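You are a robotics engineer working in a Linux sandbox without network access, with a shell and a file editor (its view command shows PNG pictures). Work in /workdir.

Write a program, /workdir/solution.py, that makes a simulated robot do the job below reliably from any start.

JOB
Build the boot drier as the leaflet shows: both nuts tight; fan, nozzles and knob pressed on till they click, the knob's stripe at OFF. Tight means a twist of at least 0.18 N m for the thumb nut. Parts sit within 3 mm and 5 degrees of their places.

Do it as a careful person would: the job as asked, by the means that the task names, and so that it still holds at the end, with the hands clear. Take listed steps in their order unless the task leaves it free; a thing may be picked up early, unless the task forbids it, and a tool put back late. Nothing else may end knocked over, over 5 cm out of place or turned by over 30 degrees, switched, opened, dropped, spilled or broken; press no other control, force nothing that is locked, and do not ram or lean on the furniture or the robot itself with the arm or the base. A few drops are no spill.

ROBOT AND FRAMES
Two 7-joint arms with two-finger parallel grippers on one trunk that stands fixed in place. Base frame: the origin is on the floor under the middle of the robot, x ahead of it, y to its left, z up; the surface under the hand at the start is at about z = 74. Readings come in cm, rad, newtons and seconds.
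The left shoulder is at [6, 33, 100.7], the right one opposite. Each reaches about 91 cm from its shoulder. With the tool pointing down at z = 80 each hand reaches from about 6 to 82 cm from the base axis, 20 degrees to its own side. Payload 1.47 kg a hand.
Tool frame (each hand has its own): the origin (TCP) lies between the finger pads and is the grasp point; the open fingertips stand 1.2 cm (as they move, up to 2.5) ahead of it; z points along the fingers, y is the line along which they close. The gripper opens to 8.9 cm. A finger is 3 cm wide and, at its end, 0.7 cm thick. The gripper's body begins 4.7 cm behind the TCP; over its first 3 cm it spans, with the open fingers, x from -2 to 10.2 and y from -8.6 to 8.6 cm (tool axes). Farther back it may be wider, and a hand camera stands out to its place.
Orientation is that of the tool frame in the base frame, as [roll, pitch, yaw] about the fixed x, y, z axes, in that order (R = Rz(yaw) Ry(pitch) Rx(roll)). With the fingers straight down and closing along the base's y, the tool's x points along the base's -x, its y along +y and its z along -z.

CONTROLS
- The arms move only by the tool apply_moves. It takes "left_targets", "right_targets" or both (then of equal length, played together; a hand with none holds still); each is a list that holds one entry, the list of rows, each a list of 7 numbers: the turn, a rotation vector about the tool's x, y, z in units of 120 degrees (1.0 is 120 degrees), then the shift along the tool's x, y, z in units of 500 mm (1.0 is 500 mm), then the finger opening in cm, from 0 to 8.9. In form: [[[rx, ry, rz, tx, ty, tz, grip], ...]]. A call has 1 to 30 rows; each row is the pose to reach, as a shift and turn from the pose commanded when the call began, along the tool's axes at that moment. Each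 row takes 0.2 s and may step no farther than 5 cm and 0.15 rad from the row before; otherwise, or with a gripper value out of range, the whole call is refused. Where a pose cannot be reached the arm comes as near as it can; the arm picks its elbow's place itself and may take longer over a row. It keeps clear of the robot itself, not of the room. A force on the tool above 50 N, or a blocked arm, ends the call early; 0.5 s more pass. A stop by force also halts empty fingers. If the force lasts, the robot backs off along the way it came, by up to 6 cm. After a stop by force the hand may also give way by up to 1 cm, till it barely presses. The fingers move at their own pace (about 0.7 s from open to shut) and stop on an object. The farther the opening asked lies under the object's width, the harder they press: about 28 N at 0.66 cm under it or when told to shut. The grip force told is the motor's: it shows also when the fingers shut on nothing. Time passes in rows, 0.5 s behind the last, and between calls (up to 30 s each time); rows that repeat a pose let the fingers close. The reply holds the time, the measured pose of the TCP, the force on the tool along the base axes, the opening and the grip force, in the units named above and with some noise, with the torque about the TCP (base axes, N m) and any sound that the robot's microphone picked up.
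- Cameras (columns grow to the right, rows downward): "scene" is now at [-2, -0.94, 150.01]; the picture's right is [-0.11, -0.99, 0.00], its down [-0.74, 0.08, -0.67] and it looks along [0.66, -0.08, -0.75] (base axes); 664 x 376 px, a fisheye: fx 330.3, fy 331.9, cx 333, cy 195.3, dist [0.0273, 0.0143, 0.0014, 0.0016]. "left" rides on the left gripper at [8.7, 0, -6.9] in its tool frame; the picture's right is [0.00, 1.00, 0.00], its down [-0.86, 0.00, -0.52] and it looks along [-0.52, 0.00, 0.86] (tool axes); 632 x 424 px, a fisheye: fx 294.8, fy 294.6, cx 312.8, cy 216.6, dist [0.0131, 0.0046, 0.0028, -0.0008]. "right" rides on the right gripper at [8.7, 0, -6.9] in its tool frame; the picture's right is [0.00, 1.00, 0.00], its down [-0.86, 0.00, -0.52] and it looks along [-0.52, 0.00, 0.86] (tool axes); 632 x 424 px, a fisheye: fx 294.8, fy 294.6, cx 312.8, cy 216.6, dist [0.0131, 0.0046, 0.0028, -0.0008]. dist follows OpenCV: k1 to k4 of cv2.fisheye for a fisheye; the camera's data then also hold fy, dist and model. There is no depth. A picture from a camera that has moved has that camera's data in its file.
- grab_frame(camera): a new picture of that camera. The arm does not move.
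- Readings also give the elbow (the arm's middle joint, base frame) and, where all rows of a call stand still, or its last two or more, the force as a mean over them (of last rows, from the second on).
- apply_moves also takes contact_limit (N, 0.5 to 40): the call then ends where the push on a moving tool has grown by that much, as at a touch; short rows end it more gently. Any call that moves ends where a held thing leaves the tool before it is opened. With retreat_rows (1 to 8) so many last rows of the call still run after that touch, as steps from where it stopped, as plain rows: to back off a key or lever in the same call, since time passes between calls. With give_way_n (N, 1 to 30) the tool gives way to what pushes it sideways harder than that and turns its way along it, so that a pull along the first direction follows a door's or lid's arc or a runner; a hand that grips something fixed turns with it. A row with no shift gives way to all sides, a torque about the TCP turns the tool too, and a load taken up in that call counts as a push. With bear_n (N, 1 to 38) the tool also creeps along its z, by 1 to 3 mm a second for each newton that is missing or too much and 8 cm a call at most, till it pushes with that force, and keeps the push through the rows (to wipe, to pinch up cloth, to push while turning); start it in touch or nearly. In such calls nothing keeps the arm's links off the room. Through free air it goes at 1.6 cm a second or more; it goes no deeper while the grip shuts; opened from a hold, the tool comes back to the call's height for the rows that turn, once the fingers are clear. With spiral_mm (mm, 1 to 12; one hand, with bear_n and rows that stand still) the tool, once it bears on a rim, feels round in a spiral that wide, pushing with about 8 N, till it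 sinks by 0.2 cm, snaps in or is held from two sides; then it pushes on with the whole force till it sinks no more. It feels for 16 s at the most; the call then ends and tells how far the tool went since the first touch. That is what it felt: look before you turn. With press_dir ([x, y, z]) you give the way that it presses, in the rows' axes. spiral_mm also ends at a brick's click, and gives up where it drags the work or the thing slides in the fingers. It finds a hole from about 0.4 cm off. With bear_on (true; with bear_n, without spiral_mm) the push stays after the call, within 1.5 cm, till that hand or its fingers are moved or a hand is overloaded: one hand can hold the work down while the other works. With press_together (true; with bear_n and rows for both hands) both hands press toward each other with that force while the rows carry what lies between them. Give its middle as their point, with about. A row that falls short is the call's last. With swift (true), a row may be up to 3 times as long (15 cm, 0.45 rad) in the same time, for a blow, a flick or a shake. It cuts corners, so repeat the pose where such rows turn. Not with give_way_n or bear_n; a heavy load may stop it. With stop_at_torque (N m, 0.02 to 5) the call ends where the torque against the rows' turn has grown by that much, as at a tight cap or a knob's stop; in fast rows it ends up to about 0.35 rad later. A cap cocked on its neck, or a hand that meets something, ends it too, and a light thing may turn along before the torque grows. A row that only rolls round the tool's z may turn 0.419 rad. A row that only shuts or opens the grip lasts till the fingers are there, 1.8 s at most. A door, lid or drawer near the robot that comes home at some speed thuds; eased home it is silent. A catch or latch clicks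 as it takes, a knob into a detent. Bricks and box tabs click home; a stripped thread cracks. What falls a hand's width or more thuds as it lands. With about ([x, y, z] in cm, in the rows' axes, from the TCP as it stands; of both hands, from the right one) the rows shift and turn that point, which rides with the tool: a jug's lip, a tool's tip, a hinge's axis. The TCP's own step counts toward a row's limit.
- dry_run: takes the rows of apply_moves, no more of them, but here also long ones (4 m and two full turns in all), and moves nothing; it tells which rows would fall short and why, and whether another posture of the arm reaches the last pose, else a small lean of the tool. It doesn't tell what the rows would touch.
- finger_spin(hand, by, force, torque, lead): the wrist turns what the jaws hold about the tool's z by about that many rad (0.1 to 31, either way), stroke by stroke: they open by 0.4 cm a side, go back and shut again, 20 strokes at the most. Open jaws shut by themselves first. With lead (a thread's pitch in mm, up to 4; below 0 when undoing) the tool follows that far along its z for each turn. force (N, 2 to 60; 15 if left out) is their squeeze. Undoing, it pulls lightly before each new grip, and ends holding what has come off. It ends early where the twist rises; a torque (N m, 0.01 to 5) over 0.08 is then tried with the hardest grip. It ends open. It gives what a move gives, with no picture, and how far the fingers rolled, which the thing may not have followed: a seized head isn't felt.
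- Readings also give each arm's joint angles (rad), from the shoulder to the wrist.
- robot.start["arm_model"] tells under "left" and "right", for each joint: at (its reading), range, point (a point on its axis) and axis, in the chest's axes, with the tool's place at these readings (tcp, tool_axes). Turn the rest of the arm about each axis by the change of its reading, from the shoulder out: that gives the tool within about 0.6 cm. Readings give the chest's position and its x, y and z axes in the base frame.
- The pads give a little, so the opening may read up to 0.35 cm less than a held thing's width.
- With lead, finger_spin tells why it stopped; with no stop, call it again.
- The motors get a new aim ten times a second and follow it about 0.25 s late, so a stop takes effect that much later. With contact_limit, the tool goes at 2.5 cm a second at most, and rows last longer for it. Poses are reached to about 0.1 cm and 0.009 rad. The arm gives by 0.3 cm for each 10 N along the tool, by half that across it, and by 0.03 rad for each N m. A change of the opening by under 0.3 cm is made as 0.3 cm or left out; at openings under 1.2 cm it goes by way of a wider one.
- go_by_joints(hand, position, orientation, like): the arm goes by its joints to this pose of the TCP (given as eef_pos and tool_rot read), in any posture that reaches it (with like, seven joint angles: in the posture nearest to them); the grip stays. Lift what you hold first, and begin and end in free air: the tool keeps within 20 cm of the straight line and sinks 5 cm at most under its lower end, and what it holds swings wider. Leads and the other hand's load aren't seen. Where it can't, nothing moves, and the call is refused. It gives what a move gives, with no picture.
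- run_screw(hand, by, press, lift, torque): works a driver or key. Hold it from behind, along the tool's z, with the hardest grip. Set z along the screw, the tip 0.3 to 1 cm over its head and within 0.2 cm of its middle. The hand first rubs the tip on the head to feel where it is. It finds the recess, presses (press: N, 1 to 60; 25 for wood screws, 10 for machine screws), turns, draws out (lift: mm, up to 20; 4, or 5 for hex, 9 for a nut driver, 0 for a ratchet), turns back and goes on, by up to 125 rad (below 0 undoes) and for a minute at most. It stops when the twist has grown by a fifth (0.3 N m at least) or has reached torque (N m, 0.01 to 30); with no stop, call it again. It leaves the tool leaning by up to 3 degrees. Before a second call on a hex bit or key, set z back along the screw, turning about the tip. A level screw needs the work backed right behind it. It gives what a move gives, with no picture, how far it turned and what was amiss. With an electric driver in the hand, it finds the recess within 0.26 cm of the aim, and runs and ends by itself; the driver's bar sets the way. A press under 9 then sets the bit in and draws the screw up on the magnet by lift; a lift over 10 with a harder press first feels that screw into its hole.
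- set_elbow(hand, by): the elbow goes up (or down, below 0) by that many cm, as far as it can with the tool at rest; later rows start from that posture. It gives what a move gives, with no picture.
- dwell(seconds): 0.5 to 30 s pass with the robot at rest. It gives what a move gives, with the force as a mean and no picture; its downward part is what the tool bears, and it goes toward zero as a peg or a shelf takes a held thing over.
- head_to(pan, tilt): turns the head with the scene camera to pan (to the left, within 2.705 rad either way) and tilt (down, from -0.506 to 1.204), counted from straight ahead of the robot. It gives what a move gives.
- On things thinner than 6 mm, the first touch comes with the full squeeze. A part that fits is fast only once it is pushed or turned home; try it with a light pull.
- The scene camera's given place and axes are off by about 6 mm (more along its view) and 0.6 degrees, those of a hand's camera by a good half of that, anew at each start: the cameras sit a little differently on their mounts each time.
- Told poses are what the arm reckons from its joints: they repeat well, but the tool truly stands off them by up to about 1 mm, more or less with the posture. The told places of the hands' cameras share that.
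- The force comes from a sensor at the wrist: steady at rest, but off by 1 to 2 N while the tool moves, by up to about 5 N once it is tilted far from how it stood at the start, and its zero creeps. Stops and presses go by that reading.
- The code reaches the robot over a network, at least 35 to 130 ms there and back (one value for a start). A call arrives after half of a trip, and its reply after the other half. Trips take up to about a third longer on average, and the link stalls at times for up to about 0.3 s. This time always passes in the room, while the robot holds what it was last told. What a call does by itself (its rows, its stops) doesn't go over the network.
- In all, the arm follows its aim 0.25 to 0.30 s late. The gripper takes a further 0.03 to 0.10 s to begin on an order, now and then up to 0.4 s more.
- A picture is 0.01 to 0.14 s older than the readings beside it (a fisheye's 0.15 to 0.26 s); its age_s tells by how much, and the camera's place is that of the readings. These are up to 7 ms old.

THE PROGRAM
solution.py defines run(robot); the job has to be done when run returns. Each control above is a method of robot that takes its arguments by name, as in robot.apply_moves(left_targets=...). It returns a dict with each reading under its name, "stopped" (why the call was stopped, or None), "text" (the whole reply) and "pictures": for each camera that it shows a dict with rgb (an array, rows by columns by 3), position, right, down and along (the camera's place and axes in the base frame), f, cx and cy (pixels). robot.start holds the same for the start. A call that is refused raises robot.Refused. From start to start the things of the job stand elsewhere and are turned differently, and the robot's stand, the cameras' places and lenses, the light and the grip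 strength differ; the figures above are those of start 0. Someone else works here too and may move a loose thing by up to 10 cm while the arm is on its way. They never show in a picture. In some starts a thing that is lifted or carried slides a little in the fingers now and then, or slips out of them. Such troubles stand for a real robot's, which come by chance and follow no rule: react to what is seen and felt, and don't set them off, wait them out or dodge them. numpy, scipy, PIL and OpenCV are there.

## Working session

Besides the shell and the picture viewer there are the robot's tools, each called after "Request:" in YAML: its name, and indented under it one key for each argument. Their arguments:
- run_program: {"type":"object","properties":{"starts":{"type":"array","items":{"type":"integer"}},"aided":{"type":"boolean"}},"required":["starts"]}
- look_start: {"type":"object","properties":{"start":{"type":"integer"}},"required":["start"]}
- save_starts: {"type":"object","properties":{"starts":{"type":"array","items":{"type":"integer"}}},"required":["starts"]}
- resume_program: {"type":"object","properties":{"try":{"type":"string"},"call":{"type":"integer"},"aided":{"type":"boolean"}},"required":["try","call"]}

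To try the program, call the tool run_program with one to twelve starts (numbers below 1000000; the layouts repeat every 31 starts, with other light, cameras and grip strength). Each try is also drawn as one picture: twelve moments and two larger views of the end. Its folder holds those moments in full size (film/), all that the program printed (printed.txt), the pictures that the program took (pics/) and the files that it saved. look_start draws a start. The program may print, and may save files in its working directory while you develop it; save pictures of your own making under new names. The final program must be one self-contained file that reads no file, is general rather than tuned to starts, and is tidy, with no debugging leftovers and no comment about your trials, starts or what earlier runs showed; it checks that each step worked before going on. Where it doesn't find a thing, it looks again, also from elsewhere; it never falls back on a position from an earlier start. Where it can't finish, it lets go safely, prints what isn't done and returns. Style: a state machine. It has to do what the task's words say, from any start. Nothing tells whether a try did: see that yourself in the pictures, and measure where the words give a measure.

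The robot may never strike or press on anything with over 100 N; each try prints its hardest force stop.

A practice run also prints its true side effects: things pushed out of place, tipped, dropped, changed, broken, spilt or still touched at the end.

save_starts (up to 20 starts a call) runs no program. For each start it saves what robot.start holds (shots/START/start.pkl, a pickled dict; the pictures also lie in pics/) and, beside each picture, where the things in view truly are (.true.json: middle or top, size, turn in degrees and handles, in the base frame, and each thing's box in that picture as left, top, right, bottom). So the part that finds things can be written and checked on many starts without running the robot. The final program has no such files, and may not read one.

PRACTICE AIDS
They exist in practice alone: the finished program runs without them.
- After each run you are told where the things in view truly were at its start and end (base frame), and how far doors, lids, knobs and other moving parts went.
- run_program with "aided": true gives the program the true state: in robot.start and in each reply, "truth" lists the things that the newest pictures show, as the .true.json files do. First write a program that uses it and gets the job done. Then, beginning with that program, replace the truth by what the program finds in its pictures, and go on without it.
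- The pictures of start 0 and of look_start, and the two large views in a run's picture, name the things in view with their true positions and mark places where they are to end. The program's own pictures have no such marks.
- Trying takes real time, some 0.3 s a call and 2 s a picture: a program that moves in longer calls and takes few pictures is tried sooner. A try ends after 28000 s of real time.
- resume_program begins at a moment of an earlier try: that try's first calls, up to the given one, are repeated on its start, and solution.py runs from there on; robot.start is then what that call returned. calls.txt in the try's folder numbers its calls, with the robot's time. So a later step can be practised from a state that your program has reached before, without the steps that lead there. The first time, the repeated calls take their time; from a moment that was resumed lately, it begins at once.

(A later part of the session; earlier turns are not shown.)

Request:
run_program:
  starts: [95,96,97,98,99,100,101,102,103,111,120,121]

```text
start 95: the program ran to its end; ended at 1437 s after 522 calls; force stops 0; side effects: none; picture: runs/033_start95/film.png
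truly, at the start (base frame, cm): boot drier base middle [50.2, 11.6, 77.8], turned -174.0 degrees; charcoal filter middle [47.6, 46.6, 77.1], turned -4.0 degrees; charcoal filter middle [39.0, 54.9, 77.1], turned -23.0 degrees; drier cover middle [59.8, 41.7, 77.1], turned -94.0 degrees; short air tube middle [38.0, -26.7, 80.0], turned -56.0 degrees; long air tube middle [64.0, -8.5, 82.5], turned -90.0 degrees; short air tube middle [52.9, -32.6, 79.1], turned -62.0 degrees; long air tube middle [64.0, -15.5, 82.5], turned -90.0 degrees; fan wheel middle [44.9, 32.7, 76.6], turned -159.0 degrees; thumb nut middle [50.1, -26.2, 75.6], turned -66.0 degrees; thumb nut middle [40.8, -32.7, 74.7], turned -158.0 degrees; air nozzle middle [50.5, -8.3, 76.7], turned 31.0 degrees; air nozzle middle [41.3, -3.8, 76.7], turned 9.0 degrees; air nozzle middle [50.2, -16.9, 76.7], turned -3.0 degrees; air nozzle middle [41.0, -15.0, 77.3], turned -90.0 degrees; timer knob middle [43.3, -22.9, 75.9], turned -5.0 degrees
truly, at the end (base frame, cm): boot drier base middle [50.1, 11.2, 77.8], turned -175.0 degrees; drier cover middle [50.3, 8.7, 81.0], turned -174.0 degrees; short air tube middle [44.9, 12.4, 85.2], turned 124.0 degrees; long air tube middle [45.8, 4.1, 87.7], turned -41.0 degrees; short air tube middle [54.9, 13.3, 85.2], turned -180.0 degrees; long air tube middle [55.7, 5.0, 87.7], turned -74.0 degrees; thumb nut middle [40.5, 7.8, 80.8], turned -140.0 degrees; thumb nut middle [60.1, 9.7, 80.8], turned 106.0 degrees; air nozzle middle [45.0, 12.5, 91.5], turned 95.0 degrees; air nozzle middle [45.8, 4.1, 96.5], turned -86.0 degrees; air nozzle middle [54.9, 13.4, 91.5], turned 56.0 degrees; air nozzle middle [55.7, 5.0, 96.5], turned -66.0 degrees; timer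 knob middle [42.4, 18.2, 79.0], turned -175.0 degrees; cover board middle [52.3, 42.2, 74.9], turned -94.0 degrees
Snag in carry: the left arm finds no free way
The boot drier is built.

start 96: the program ran to its end; ended at 1385 s after 536 calls; force stops 0; side effects: none; picture: runs/033_start96/film.png
truly, at the start (base frame, cm): boot drier base middle [52.0, -3.0, 77.8], turned -90.0 degrees; charcoal filter middle [47.9, 32.0, 77.1], turned -1.0 degrees; charcoal filter middle [33.7, 38.1, 74.7], turned -8.0 degrees; drier cover middle [59.7, 26.2, 77.1], turned 93.0 degrees; short air tube middle [57.0, -23.5, 80.0], turned -90.0 degrees; long air tube middle [64.0, -23.5, 82.5], turned -90.0 degrees; short air tube middle [52.2, -24.8, 80.0], turned 147.0 degrees; long air tube middle [64.0, -30.5, 82.5], turned -90.0 degrees; fan wheel middle [45.4, 16.3, 76.6], turned 178.0 degrees; thumb nut middle [42.4, -47.4, 74.7], turned -30.0 degrees; thumb nut middle [63.2, -42.8, 75.6], turned 93.0 degrees; air nozzle middle [49.5, -17.1, 75.7], turned 104.0 degrees; air nozzle middle [38.3, -24.2, 76.7], turned 148.0 degrees; air nozzle middle [48.0, -30.0, 77.3], turned -90.0 degrees; air nozzle middle [46.3, -37.1, 76.7], turned -10.0 degrees; timer knob middle [47.4, -47.6, 75.0], turned -78.0 degrees
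truly, at the end (base frame, cm): boot drier base middle [51.7, -3.0, 77.8], turned -89.0 degrees; drier cover middle [54.2, -3.0, 81.0], turned 91.0 degrees; short air tube middle [50.1, -8.1, 85.2], turned -115.0 degrees; long air tube middle [58.3, 2.0, 87.7], turned -132.0 degrees; short air tube middle [49.9, 2.0, 85.2], turned 151.0 degrees; long air tube middle [58.5, -8.0, 87.7], turned -114.0 degrees; thumb nut middle [54.1, 6.8, 80.8], turned 13.0 degrees; thumb nut middle [54.4, -12.8, 80.8], turned 115.0 degrees; air nozzle middle [50.1, -8.1, 91.5], turned -132.0 degrees; air nozzle middle [58.3, 2.1, 96.5], turned 64.0 degrees; air nozzle middle [58.5, -8.0, 96.5], turned -112.0 degrees; air nozzle middle [49.9, 2.0, 91.5], turned -152.0 degrees; timer knob middle [44.1, -10.1, 79.0], turned -90.0 degrees; tube board middle [52.5, -31.0, 75.3], turned -90.0 degrees; cover board middle [52.8, 27.9, 74.9], turned -91.0 degrees
The boot drier is built.

start 97: the program ran to its end; ended at 1317 s after 495 calls; force stops 0; side effects: none; picture: runs/033_start97/film.png
truly, at the start (base frame, cm): boot drier base middle [46.7, 6.7, 77.8], turned -86.0 degrees; charcoal filter middle [49.5, 46.8, 77.1], turned 0.0 degrees; charcoal filter middle [40.3, 49.6, 77.1], turned 169.0 degrees; drier cover middle [60.0, 36.0, 77.1], turned -90.0 degrees; short air tube middle [57.0, -13.5, 80.0], turned -90.0 degrees; long air tube middle [64.0, -13.5, 82.5], turned -90.0 degrees; short air tube middle [55.7, -26.2, 80.0], turned 85.0 degrees; long air tube middle [64.0, -20.5, 82.5], turned -90.0 degrees; fan wheel middle [37.2, 25.6, 76.6], turned 146.0 degrees; thumb nut middle [45.7, -25.4, 75.6], turned 66.0 degrees; thumb nut middle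 [40.7, -26.7, 75.6], turned -17.0 degrees; air nozzle middle [49.4, -10.0, 76.7], turned -14.0 degrees; air nozzle middle [41.0, -13.0, 77.3], turned -90.0 degrees; air nozzle middle [49.7, -20.6, 76.7], turned -177.0 degrees; air nozzle middle [38.9, -18.9, 76.7], turned -166.0 degrees; timer knob middle [51.3, -32.7, 75.9], turned 99.0 degrees
truly, at the end (base frame, cm): boot drier base middle [45.7, 6.1, 77.8], turned -90.0 degrees; drier cover middle [48.2, 6.1, 81.0], turned 90.0 degrees; short air tube middle [44.0, 1.1, 85.2], turned -124.0 degrees; long air tube middle [52.4, 11.1, 87.7], turned -19.0 degrees; short air tube middle [44.0, 11.0, 85.2], turned 50.0 degrees; long air tube middle [52.4, 1.1, 87.7], turned -60.0 degrees; thumb nut middle [48.3, -3.7, 80.8], turned 37.0 degrees; thumb nut middle [48.2, 15.9, 80.8], turned -27.0 degrees; air nozzle middle [44.0, 1.1, 91.5], turned -122.0 degrees; air nozzle middle [52.4, 11.1, 96.5], turned -30.0 degrees; air nozzle middle [52.4, 1.1, 96.5], turned 13.0 degrees; air nozzle middle [44.0, 11.0, 91.5], turned 105.0 degrees; timer knob middle [38.0, -0.9, 79.0], turned -90.0 degrees; cover board middle [52.5, 36.0, 74.9], turned -90.0 degrees
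The boot drier is built.

start 98: the program ran to its end; ended at 1535 s after 640 calls; force stops 0; side effects: none; picture: runs/033_start98/film.png
truly, at the start (base frame, cm): boot drier base middle [53.9, 1.3, 77.8], turned -92.0 degrees; charcoal filter middle [52.5, 35.0, 77.1], turned 0.0 degrees; charcoal filter middle [46.0, 35.0, 77.1], turned 0.0 degrees; drier cover middle [65.0, 31.0, 77.1], turned -90.0 degrees; short air tube middle [62.0, -18.5, 80.0], turned -90.0 degrees; long air tube middle [69.0, -18.5, 82.5], turned -90.0 degrees; short air tube middle [69.2, -43.3, 79.1], turned -64.0 degrees; long air tube middle [69.0, -25.5, 82.5], turned -90.0 degrees; fan wheel middle [49.4, 20.5, 76.6], turned 133.0 degrees; thumb nut middle [59.6, -43.8, 74.7], turned 177.0 degrees; thumb nut middle [54.3, -31.1, 75.6], turned 53.0 degrees; air nozzle middle [56.5, -18.5, 76.7], turned 83.0 degrees; air nozzle middle [49.3, -17.7, 76.7], turned 25.0 degrees; air nozzle middle [53.0, -25.0, 77.3], turned -90.0 degrees; air nozzle middle [46.0, -25.0, 77.3], turned -90.0 degrees; timer knob middle [48.9, -31.4, 75.9], turned 148.0 degrees
truly, at the end (base frame, cm): boot drier base middle [53.7, 1.4, 77.8], turned -91.0 degrees; drier cover middle [56.2, 1.3, 81.0], turned -91.0 degrees; short air tube middle [52.1, 6.4, 85.2], turned -98.0 degrees; long air tube middle [60.5, 6.2, 87.7], turned -103.0 degrees; short air tube middle [51.9, -3.6, 85.2], turned -6.0 degrees; long air tube middle [60.4, -3.7, 87.7], turned -104.0 degrees; thumb nut middle [56.0, -8.5, 80.8], turned -153.0 degrees; thumb nut middle [56.3, 11.1, 80.8], turned 85.0 degrees; air nozzle middle [60.4, -3.8, 96.5], turned -93.0 degrees; air nozzle middle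 [60.5, 6.2, 96.5], turned 61.0 degrees; air nozzle middle [51.9, -3.6, 91.5], turned -72.0 degrees; air nozzle middle [52.1, 6.4, 91.5], turned -103.0 degrees; timer knob middle [45.9, -5.5, 79.0], turned -92.0 degrees; cover board middle [57.5, 31.0, 74.9], turned -90.0 degrees
Snag in carry: the left arm stopped: stopped (left hand): the held thing left the tool; the commanded pose is now the measured one
Snag in pick: the fingers missed the knob
Snag in carry: the right arm stopped: stopped in row 8 (right hand): the held thing left the tool; the commanded pose is now the measured one
The boot drier is built.

start 99: the program ran to its end; ended at 1312 s after 531 calls; force stops 0; side effects: none; picture: runs/033_start99/film.png
truly, at the start (base frame, cm): boot drier base middle [58.4, 3.3, 77.8], turned -89.0 degrees; charcoal filter middle [56.9, 34.1, 77.1], turned 1.0 degrees; charcoal filter middle [50.4, 34.0, 77.1], turned 1.0 degrees; drier cover middle [69.4, 30.3, 77.1], turned -89.0 degrees; short air tube middle [67.0, -18.5, 80.0], turned -90.0 degrees; long air tube middle [74.0, -18.5, 82.5], turned -90.0 degrees; short air tube middle [65.2, -42.4, 79.1], turned 97.0 degrees; long air tube middle [74.0, -25.5, 82.5], turned -90.0 degrees; fan wheel middle [50.0, 21.0, 76.6], turned 173.0 degrees; thumb nut middle [63.5, -35.5, 75.6], turned -145.0 degrees; thumb nut middle [49.3, -36.2, 75.6], turned -18.0 degrees; air nozzle middle [58.0, -18.0, 77.3], turned -90.0 degrees; air nozzle middle [51.9, -12.4, 76.1], turned 63.0 degrees; air nozzle middle [59.8, -28.3, 76.7], turned 4.0 degrees; air nozzle middle [51.0, -25.0, 77.3], turned -90.0 degrees; timer knob middle [60.0, -43.2, 75.0], turned -120.0 degrees
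truly, at the end (base frame, cm): boot drier base middle [57.8, 3.4, 77.8], turned -87.0 degrees; drier cover middle [60.2, 3.6, 81.0], turned -87.0 degrees; short air tube middle [56.3, -1.6, 85.2], turned -56.0 degrees; long air tube middle [64.1, 8.9, 87.7], turned -65.0 degrees; short air tube middle [55.7, 8.4, 85.2], turned 124.0 degrees; long air tube middle [64.7, -1.1, 87.7], turned -102.0 degrees; thumb nut middle [59.8, 13.3, 80.8], turned -85.0 degrees; thumb nut middle [60.8, -6.2, 80.8], turned -3.0 degrees; air nozzle middle [56.3, -1.6, 91.5], turned -72.0 degrees; air nozzle middle [64.1, 8.9, 96.5], turned 111.0 degrees; air nozzle middle [64.7, -1.1, 96.5], turned -75.0 degrees; air nozzle middle [55.7, 8.4, 91.5], turned -70.0 degrees; timer knob middle [50.4, -4.0, 79.0], turned -86.0 degrees
Snag in carry: the left arm stopped: stopped (left hand): the held thing left the tool; the commanded pose is now the measured one
The boot drier is built.

start 100: the program ran to its end; ended at 1275 s after 504 calls; force stops 0; side effects: none; picture: runs/033_start100/film.png
truly, at the start (base frame, cm): boot drier base middle [46.9, 2.8, 77.8], turned -20.0 degrees; charcoal filter middle [47.5, 35.0, 77.1], turned 0.0 degrees; charcoal filter middle [41.0, 35.0, 77.1], turned 0.0 degrees; drier cover middle [60.0, 31.0, 77.1], turned -90.0 degrees; short air tube middle [57.0, -18.5, 80.0], turned -90.0 degrees; long air tube middle [64.0, -18.5, 82.5], turned -90.0 degrees; short air tube middle [48.1, -42.2, 79.1], turned -44.0 degrees; long air tube middle [64.0, -25.5, 82.5], turned -90.0 degrees; fan wheel middle [44.0, 22.7, 76.6], turned -90.0 degrees; thumb nut middle [45.2, -34.7, 75.6], turned -13.0 degrees; thumb nut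 middle [55.3, -40.5, 74.7], turned -8.0 degrees; air nozzle middle [48.7, -10.9, 76.4], turned 73.0 degrees; air nozzle middle [38.1, -15.3, 76.7], turned -8.0 degrees; air nozzle middle [48.0, -25.0, 77.3], turned -90.0 degrees; air nozzle middle [41.6, -26.0, 76.7], turned 2.0 degrees; timer knob middle [50.1, -30.8, 75.9], turned 54.0 degrees
truly, at the end (base frame, cm): boot drier base middle [46.8, 2.9, 77.8], turned -20.0 degrees; drier cover middle [47.6, 5.2, 81.0], turned -20.0 degrees; short air tube middle [50.8, -0.5, 85.2], turned -61.0 degrees; long air tube middle [44.4, 10.9, 87.7], turned 46.0 degrees; short air tube middle [41.5, 2.9, 85.2], turned -177.0 degrees; long air tube middle [53.8, 7.4, 87.7], turned -57.0 degrees; thumb nut middle [56.9, 1.9, 80.8], turned -81.0 degrees; thumb nut middle [38.5, 8.6, 80.8], turned -141.0 degrees; air nozzle middle [44.4, 10.8, 96.5], turned 129.0 degrees; air nozzle middle [53.7, 7.4, 96.5], turned 58.0 degrees; air nozzle middle [50.8, -0.5, 91.5], turned -67.0 degrees; air nozzle middle [41.5, 2.9, 91.5], turned -106.0 degrees; timer knob middle [50.7, -6.7, 79.0], turned -20.0 degrees; cover board middle [52.5, 31.0, 74.9], turned -90.0 degrees; tube board middle [52.5, -26.0, 75.3], turned -90.0 degrees
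The boot drier is built.

start 101: the program ran to its end; ended at 1366 s after 536 calls; force stops 0; side effects: none; picture: runs/033_start101/film.png
truly, at the start (base frame, cm): boot drier base middle [52.0, 2.0, 77.8], turned -90.0 degrees; charcoal filter middle [47.5, 35.0, 77.1], turned 0.0 degrees; charcoal filter middle [32.3, 40.3, 74.7], turned 23.0 degrees; drier cover middle [60.0, 31.0, 77.1], turned -90.0 degrees; short air tube middle [57.0, -18.5, 80.0], turned -90.0 degrees; long air tube middle [64.0, -18.5, 82.5], turned -90.0 degrees; short air tube middle [56.3, -41.2, 79.1], turned -107.0 degrees; long air tube middle [64.0, -25.5, 82.5], turned -90.0 degrees; fan wheel middle [38.4, 23.3, 76.6], turned 175.0 degrees; thumb nut middle [49.9, -40.5, 74.7], turned 123.0 degrees; thumb nut middle [62.9, -39.5, 74.7], turned -15.0 degrees; air nozzle middle [52.7, -12.4, 76.1], turned 60.0 degrees; air nozzle middle [40.5, -15.2, 76.7], turned -114.0 degrees; air nozzle middle [50.8, -27.5, 76.7], turned -27.0 degrees; air nozzle middle [41.0, -25.0, 77.3], turned -90.0 degrees; timer knob middle [43.1, -38.9, 75.6], turned -122.0 degrees
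truly, at the end (base frame, cm): boot drier base middle [51.8, 1.9, 77.8], turned -90.0 degrees; drier cover middle [54.2, 1.8, 81.0], turned -90.0 degrees; short air tube middle [50.1, 6.8, 85.2], turned -100.0 degrees; long air tube middle [58.4, 6.8, 87.7], turned -31.0 degrees; short air tube middle [50.1, -3.2, 85.2], turned -125.0 degrees; long air tube middle [58.5, -3.1, 87.7], turned -87.0 degrees; thumb nut middle [54.2, 11.7, 80.8], turned -109.0 degrees; thumb nut middle [54.4, -7.9, 80.8], turned 143.0 degrees; air nozzle middle [50.1, -3.2, 91.5], turned -69.0 degrees; air nozzle middle [58.4, 6.9, 96.5], turned 78.0 degrees; air nozzle middle [50.0, 6.8, 91.5], turned -176.0 degrees; air nozzle middle [58.5, -3.1, 96.5], turned -79.0 degrees; timer knob middle [44.2, -5.2, 79.0], turned -89.0 degrees; cover board middle [52.5, 31.0, 74.9], turned -90.0 degrees; tube board middle [52.5, -26.0, 75.3], turned -90.0 degrees
The boot drier is built.

start 102: the program ran to its end; ended at 1182 s after 460 calls; force stops 0; side effects: none; picture: runs/033_start102/film.png
truly, at the start (base frame, cm): boot drier base middle [53.1, 1.6, 77.8], turned -91.0 degrees; charcoal filter middle [47.5, 35.0, 77.1], turned 0.0 degrees; charcoal filter middle [37.0, 29.8, 77.1], turned 0.0 degrees; drier cover middle [60.0, 31.0, 77.1], turned -90.0 degrees; short air tube middle [57.0, -18.5, 80.0], turned -90.0 degrees; long air tube middle [64.0, -18.5, 82.5], turned -90.0 degrees; short air tube middle [63.0, -36.1, 80.0], turned -159.0 degrees; long air tube middle [64.0, -25.5, 82.5], turned -90.0 degrees; fan wheel middle [44.0, 22.7, 76.6], turned -90.0 degrees; thumb nut middle [57.0, -43.6, 74.7], turned -32.0 degrees; thumb nut middle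 [46.7, -31.2, 75.6], turned -15.0 degrees; air nozzle middle [48.0, -18.0, 77.3], turned -90.0 degrees; air nozzle middle [38.1, -14.2, 76.7], turned -20.0 degrees; air nozzle middle [51.8, -27.2, 76.7], turned -1.0 degrees; air nozzle middle [41.0, -25.0, 77.3], turned -90.0 degrees; timer knob middle [50.3, -36.3, 75.9], turned 24.0 degrees
truly, at the end (base frame, cm): boot drier base middle [52.9, 1.7, 77.8], turned -91.0 degrees; drier cover middle [55.4, 1.5, 81.0], turned -91.0 degrees; short air tube middle [51.3, 6.6, 85.2], turned -151.0 degrees; long air tube middle [59.7, 6.5, 87.7], turned -103.0 degrees; short air tube middle [51.1, -3.3, 85.2], turned -153.0 degrees; long air tube middle [59.5, -3.5, 87.7], turned -116.0 degrees; thumb nut middle [55.2, -8.2, 80.8], turned -35.0 degrees; thumb nut middle [55.6, 11.4, 80.8], turned 7.0 degrees; air nozzle middle [59.7, 6.5, 96.5], turned -34.0 degrees; air nozzle middle [51.3, 6.6, 91.5], turned 72.0 degrees; air nozzle middle [51.1, -3.4, 91.5], turned -56.0 degrees; air nozzle middle [59.5, -3.5, 96.5], turned -176.0 degrees; timer knob middle [45.1, -5.2, 79.0], turned -92.0 degrees; cover board middle [52.5, 31.0, 74.9], turned -90.0 degrees; tube board middle [52.5, -26.0, 75.3], turned -90.0 degrees
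The boot drier is built.

start 103: the program ran to its end; ended at 1332 s after 517 calls; force stops 0; side effects: none; picture: runs/033_start103/film.png
truly, at the start (base frame, cm): boot drier base middle [47.9, -0.5, 77.8], turned -92.0 degrees; charcoal filter middle [42.5, 30.0, 77.1], turned 0.0 degrees; charcoal filter middle [34.1, 34.3, 77.1], turned 165.0 degrees; drier cover middle [54.6, 30.5, 77.1], turned 98.0 degrees; short air tube middle [52.0, -23.5, 80.0], turned -90.0 degrees; long air tube middle [59.0, -23.5, 82.5], turned -90.0 degrees; short air tube middle [48.4, -49.0, 79.1], turned -12.0 degrees; long air tube middle [59.0, -30.5, 82.5], turned -90.0 degrees; fan wheel middle [39.0, 17.7, 76.6], turned -90.0 degrees; thumb nut middle [46.1, -42.8, 75.6], turned 44.0 degrees; thumb nut middle [31.5, -47.8, 74.7], turned -46.0 degrees; air nozzle middle [46.5, -23.4, 76.7], turned 69.0 degrees; air nozzle middle [41.9, -14.2, 75.8], turned 112.0 degrees; air nozzle middle [43.0, -30.0, 77.3], turned -90.0 degrees; air nozzle middle [34.7, -28.4, 76.7], turned -95.0 degrees; timer knob middle [40.7, -37.5, 75.9], turned -104.0 degrees
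truly, at the end (base frame, cm): boot drier base middle [47.6, -0.8, 77.8], turned -93.0 degrees; drier cover middle [50.2, -1.0, 81.0], turned 88.0 degrees; short air tube middle [46.1, 4.2, 85.2], turned -155.0 degrees; long air tube middle [54.6, 3.8, 87.7], turned -27.0 degrees; short air tube middle [45.8, -5.8, 85.2], turned -50.0 degrees; long air tube middle [54.1, -6.1, 87.7], turned -92.0 degrees; thumb nut middle [49.7, -10.7, 80.8], turned -39.0 degrees; thumb nut middle [50.6, 8.9, 80.8], turned -74.0 degrees; air nozzle middle [54.6, 3.8, 96.5], turned 56.0 degrees; air nozzle middle [46.1, 4.2, 91.5], turned 26.0 degrees; air nozzle middle [54.1, -6.1, 96.5], turned -95.0 degrees; air nozzle middle [45.8, -5.8, 91.5], turned -80.0 degrees; timer knob middle [39.6, -7.5, 79.0], turned -93.0 degrees; tube board middle [47.5, -31.0, 75.3], turned -90.0 degrees; cover board middle [47.5, 26.0, 74.9], turned -90.0 degrees
The boot drier is built.

start 111: the program ran to its end; ended at 1304 s after 524 calls; force stops 0; side effects: none; picture: runs/033_start111/film.png
truly, at the start (base frame, cm): boot drier base middle [56.4, -7.6, 77.8], turned -91.0 degrees; charcoal filter middle [57.5, 25.0, 77.1], turned 0.0 degrees; charcoal filter middle [43.4, 23.2, 74.7], turned -167.0 degrees; drier cover middle [70.0, 21.0, 77.1], turned -90.0 degrees; short air tube middle [67.0, -28.5, 80.0], turned -90.0 degrees; long air tube middle [74.0, -28.5, 82.5], turned -90.0 degrees; short air tube middle [68.7, -54.5, 75.4], turned 179.0 degrees; long air tube middle [74.0, -35.5, 82.5], turned -90.0 degrees; fan wheel middle [56.0, 10.6, 76.6], turned 100.0 degrees; thumb nut middle [65.1, -53.1, 74.7], turned 162.0 degrees; thumb nut middle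 [61.1, -40.8, 75.6], turned 106.0 degrees; air nozzle middle [60.6, -21.5, 75.7], turned 80.0 degrees; air nozzle middle [52.4, -24.2, 76.6], turned 29.0 degrees; air nozzle middle [61.9, -30.6, 76.7], turned 0.0 degrees; air nozzle middle [50.2, -37.4, 76.7], turned 19.0 degrees; timer knob middle [59.9, -52.6, 75.0], turned -26.0 degrees
truly, at the end (base frame, cm): boot drier base middle [56.5, -7.6, 77.8], turned -91.0 degrees; drier cover middle [59.0, -7.7, 81.0], turned -91.0 degrees; short air tube middle [54.9, -2.7, 85.2], turned -71.0 degrees; long air tube middle [63.2, -2.8, 87.7], turned -104.0 degrees; short air tube middle [54.7, -12.7, 85.2], turned 2.0 degrees; long air tube middle [63.1, -12.8, 87.7], turned -109.0 degrees; thumb nut middle [59.1, 2.1, 80.8], turned 176.0 degrees; thumb nut middle [58.8, -17.5, 80.8], turned 97.0 degrees; air nozzle middle [63.1, -12.8, 96.5], turned -167.0 degrees; air nozzle middle [54.7, -12.7, 91.5], turned -106.0 degrees; air nozzle middle [54.9, -2.6, 91.5], turned 141.0 degrees; air nozzle middle [63.2, -2.8, 96.5], turned 167.0 degrees; timer knob middle [48.7, -14.5, 79.0], turned -91.0 degrees
The boot drier is built.

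start 120: the program ran to its end; ended at 1432 s after 557 calls; force stops 0; side effects: none; picture: runs/033_start120/film.png
truly, at the start (base frame, cm): boot drier base middle [54.0, 3.2, 77.8], turned 89.0 degrees; charcoal filter middle [57.6, 35.9, 77.1], turned 5.0 degrees; charcoal filter middle [43.4, 33.6, 74.7], turned 7.0 degrees; drier cover middle [68.8, 35.2, 77.1], turned -81.0 degrees; short air tube middle [69.3, -7.7, 75.4], turned 179.0 degrees; long air tube middle [74.0, -18.5, 82.5], turned -90.0 degrees; short air tube middle [67.1, -42.4, 79.1], turned -135.0 degrees; long air tube middle [74.0, -25.5, 82.5], turned -90.0 degrees; fan wheel middle [55.1, 23.3, 76.6], turned -85.0 degrees; thumb nut middle [69.9, -36.2, 75.6], turned 163.0 degrees; thumb nut middle [60.9, -31.8, 75.6], turned -72.0 degrees; air nozzle middle [55.6, -16.2, 76.7], turned -137.0 degrees; air nozzle middle [46.5, -10.7, 75.7], turned 92.0 degrees; air nozzle middle [60.9, -23.8, 76.7], turned -2.0 degrees; air nozzle middle [50.7, -27.1, 76.7], turned 1.0 degrees; timer knob middle [53.3, -41.9, 75.0], turned 172.0 degrees
truly, at the end (base frame, cm): boot drier base middle [53.8, 3.1, 77.8], turned 89.0 degrees; drier cover middle [51.4, 3.1, 81.0], turned -91.0 degrees; short air tube middle [55.7, 8.1, 85.2], turned -29.0 degrees; long air tube middle [47.1, -1.8, 87.7], turned 63.0 degrees; short air tube middle [55.6, -1.9, 85.2], turned -6.0 degrees; long air tube middle [47.2, 8.2, 87.7], turned 17.0 degrees; thumb nut middle [51.5, 12.9, 80.8], turned 142.0 degrees; thumb nut middle [51.1, -6.7, 80.8], turned -45.0 degrees; air nozzle middle [55.6, -1.9, 91.5], turned -11.0 degrees; air nozzle middle [47.1, -1.8, 96.5], turned 19.0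 degrees; air nozzle middle [55.7, 8.1, 91.5], turned -56.0 degrees; air nozzle middle [47.2, 8.2, 96.5], turned -179.0 degrees; timer knob middle [61.7, 9.9, 79.0], turned 89.0 degrees
The boot drier is built.

start 121: the program ran to its end; ended at 1250 s after 482 calls; force stops 0; side effects: none; picture: runs/033_start121/film.png
truly, at the start (base frame, cm): boot drier base middle [60.7, 5.2, 77.8], turned 91.0 degrees; charcoal filter middle [52.5, 40.0, 77.1], turned 0.0 degrees; charcoal filter middle [37.5, 32.9, 74.7], turned 1.0 degrees; drier cover middle [65.0, 36.0, 77.1], turned -90.0 degrees; short air tube middle [41.7, -29.7, 80.0], turned 167.0 degrees; long air tube middle [69.0, -13.5, 82.5], turned -90.0 degrees; short air tube middle [62.0, -20.5, 80.0], turned -90.0 degrees; long air tube middle [69.0, -20.5, 82.5], turned -90.0 degrees; fan wheel middle [49.0, 27.7, 76.6], turned -90.0 degrees; thumb nut middle [45.1, -37.5, 74.7], turned 106.0 degrees; thumb nut middle [60.8, -35.4, 74.7], turned 28.0 degrees; air nozzle middle [53.0, -13.0, 77.3], turned -90.0 degrees; air nozzle middle [46.0, -13.0, 77.3], turned -90.0 degrees; air nozzle middle [59.7, -26.5, 76.7], turned -96.0 degrees; air nozzle middle [47.9, -29.8, 76.7], turned 130.0 degrees; timer knob middle [51.1, -38.2, 75.0], turned 132.0 degrees
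truly, at the end (base frame, cm): boot drier base middle [60.4, 4.9, 77.8], turned 91.0 degrees; drier cover middle [57.9, 4.8, 81.0], turned 91.0 degrees; short air tube middle [62.0, 9.8, 85.2], turned 153.0 degrees; long air tube middle [53.6, 9.8, 87.7], turned -20.0 degrees; short air tube middle [62.2, -0.2, 85.2], turned -10.0 degrees; long air tube middle [53.7, -0.3, 87.7], turned -69.0 degrees; thumb nut middle [57.7, 14.7, 80.8], turned 34.0 degrees; thumb nut middle [58.1, -4.9, 80.8], turned 110.0 degrees; air nozzle middle [53.6, 9.8, 96.5], turned -124.0 degrees; air nozzle middle [53.7, -0.3, 96.5], turned -74.0 degrees; air nozzle middle [62.2, -0.2, 91.5], turned -62.0 degrees; air nozzle middle [62.0, 9.8, 91.5], turned -86.0 degrees; timer knob middle [68.0, 12.0, 79.0], turned 90.0 degrees; cover board middle [57.5, 36.0, 74.9], turned -90.0 degrees
The boot drier is built.
```

```bash
cd /workdir && cmp solution.py /tmp/solution_033.py && echo same && python3 -m py_compile solution.py && echo compiles && wc -l solution.py && grep -nE "open\(|pickle|truth|imread|imwrite|np\.load|np\.save|start [0-9]+|TODO|debug" solution.py; ls -d runs/033*; ls runs/033_start98
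```

```text
same
compiles
1928 solution.py
runs/033_start100
runs/033_start101
runs/033_start102
runs/033_start103
runs/033_start111
runs/033_start120
runs/033_start121
runs/033_start95
runs/033_start96
runs/033_start97
runs/033_start98
runs/033_start99
calls.txt
film
film.png
pics
printed.txt
solution.py
```

View /workdir/runs/033_start98/film.png

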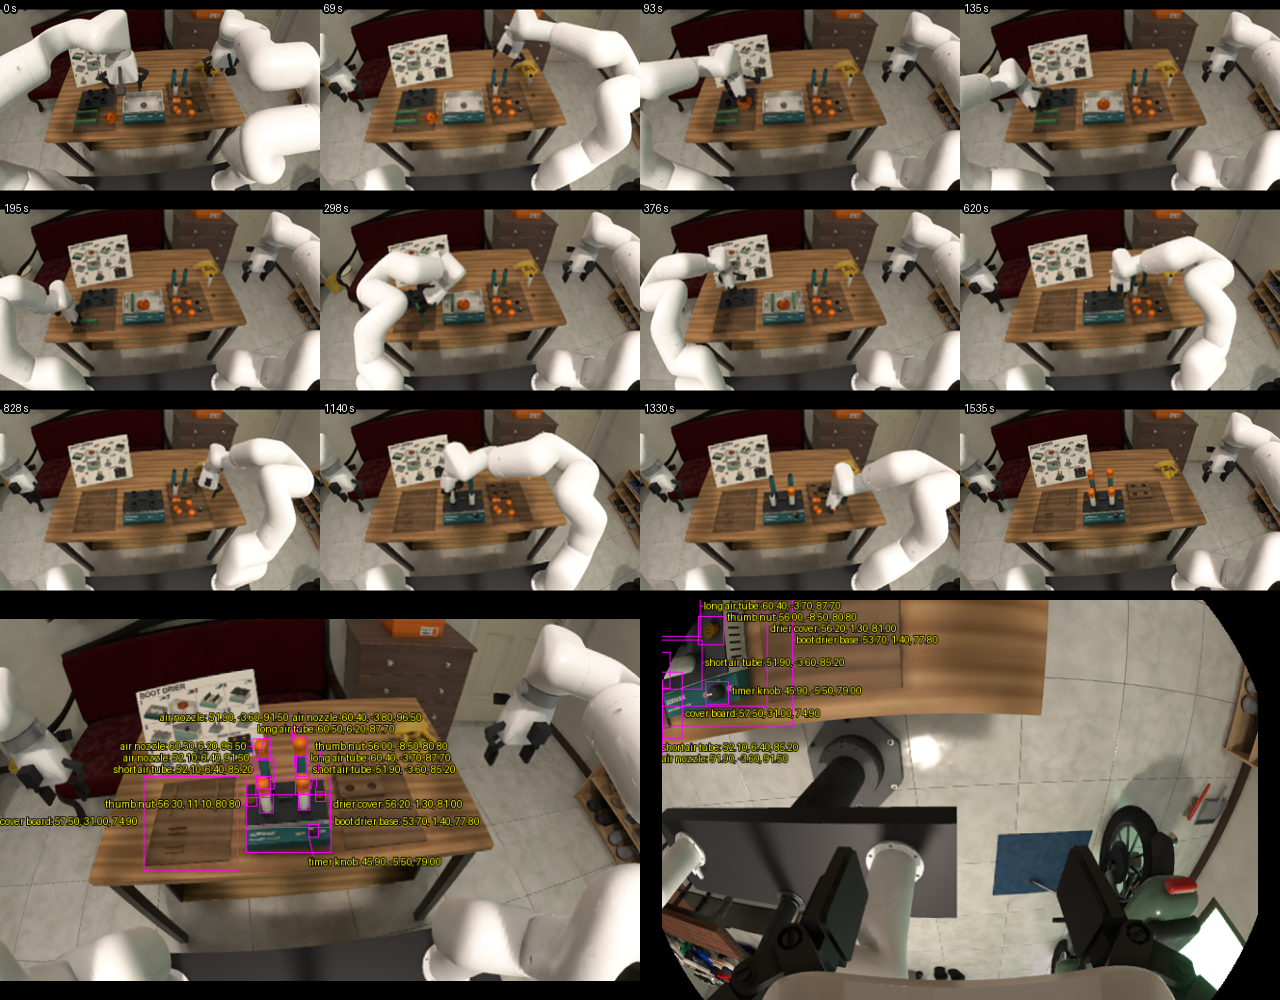

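```bash
cd /workdir && for s in 95 96 97 98 99 100 101 102 103 111 120 121; do echo "=== $s"; cat runs/033_start$s/printed.txt | cut -c1-200 | head -40; cmp -s solution.py runs/033_start$s/solution.py && echo "(same program)"; done
```

```text
=== 95
Snag in carry: the left arm finds no free way
The boot drier is built.
(same program)
=== 96
The boot drier is built.
(same program)
=== 97
The boot drier is built.
(same program)
=== 98
Snag in carry: the left arm stopped: stopped (left hand): the held thing left the tool; the commanded pose is now the measured one
Snag in pick: the fingers missed the knob
Snag in carry: the right arm stopped: stopped in row 8 (right hand): the held thing left the tool; the commanded pose is now the measured one
The boot drier is built.
(same program)
=== 99
Snag in carry: the left arm stopped: stopped (left hand): the held thing left the tool; the commanded pose is now the measured one
The boot drier is built.
(same program)
=== 100
The boot drier is built.
(same program)
=== 101
The boot drier is built.
(same program)
=== 102
The boot drier is built.
(same program)
=== 103
The boot drier is built.
(same program)
=== 111
The boot drier is built.
(same program)
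=== 120
The boot drier is built.
(same program)
=== 121
The boot drier is built.
(same program)
```

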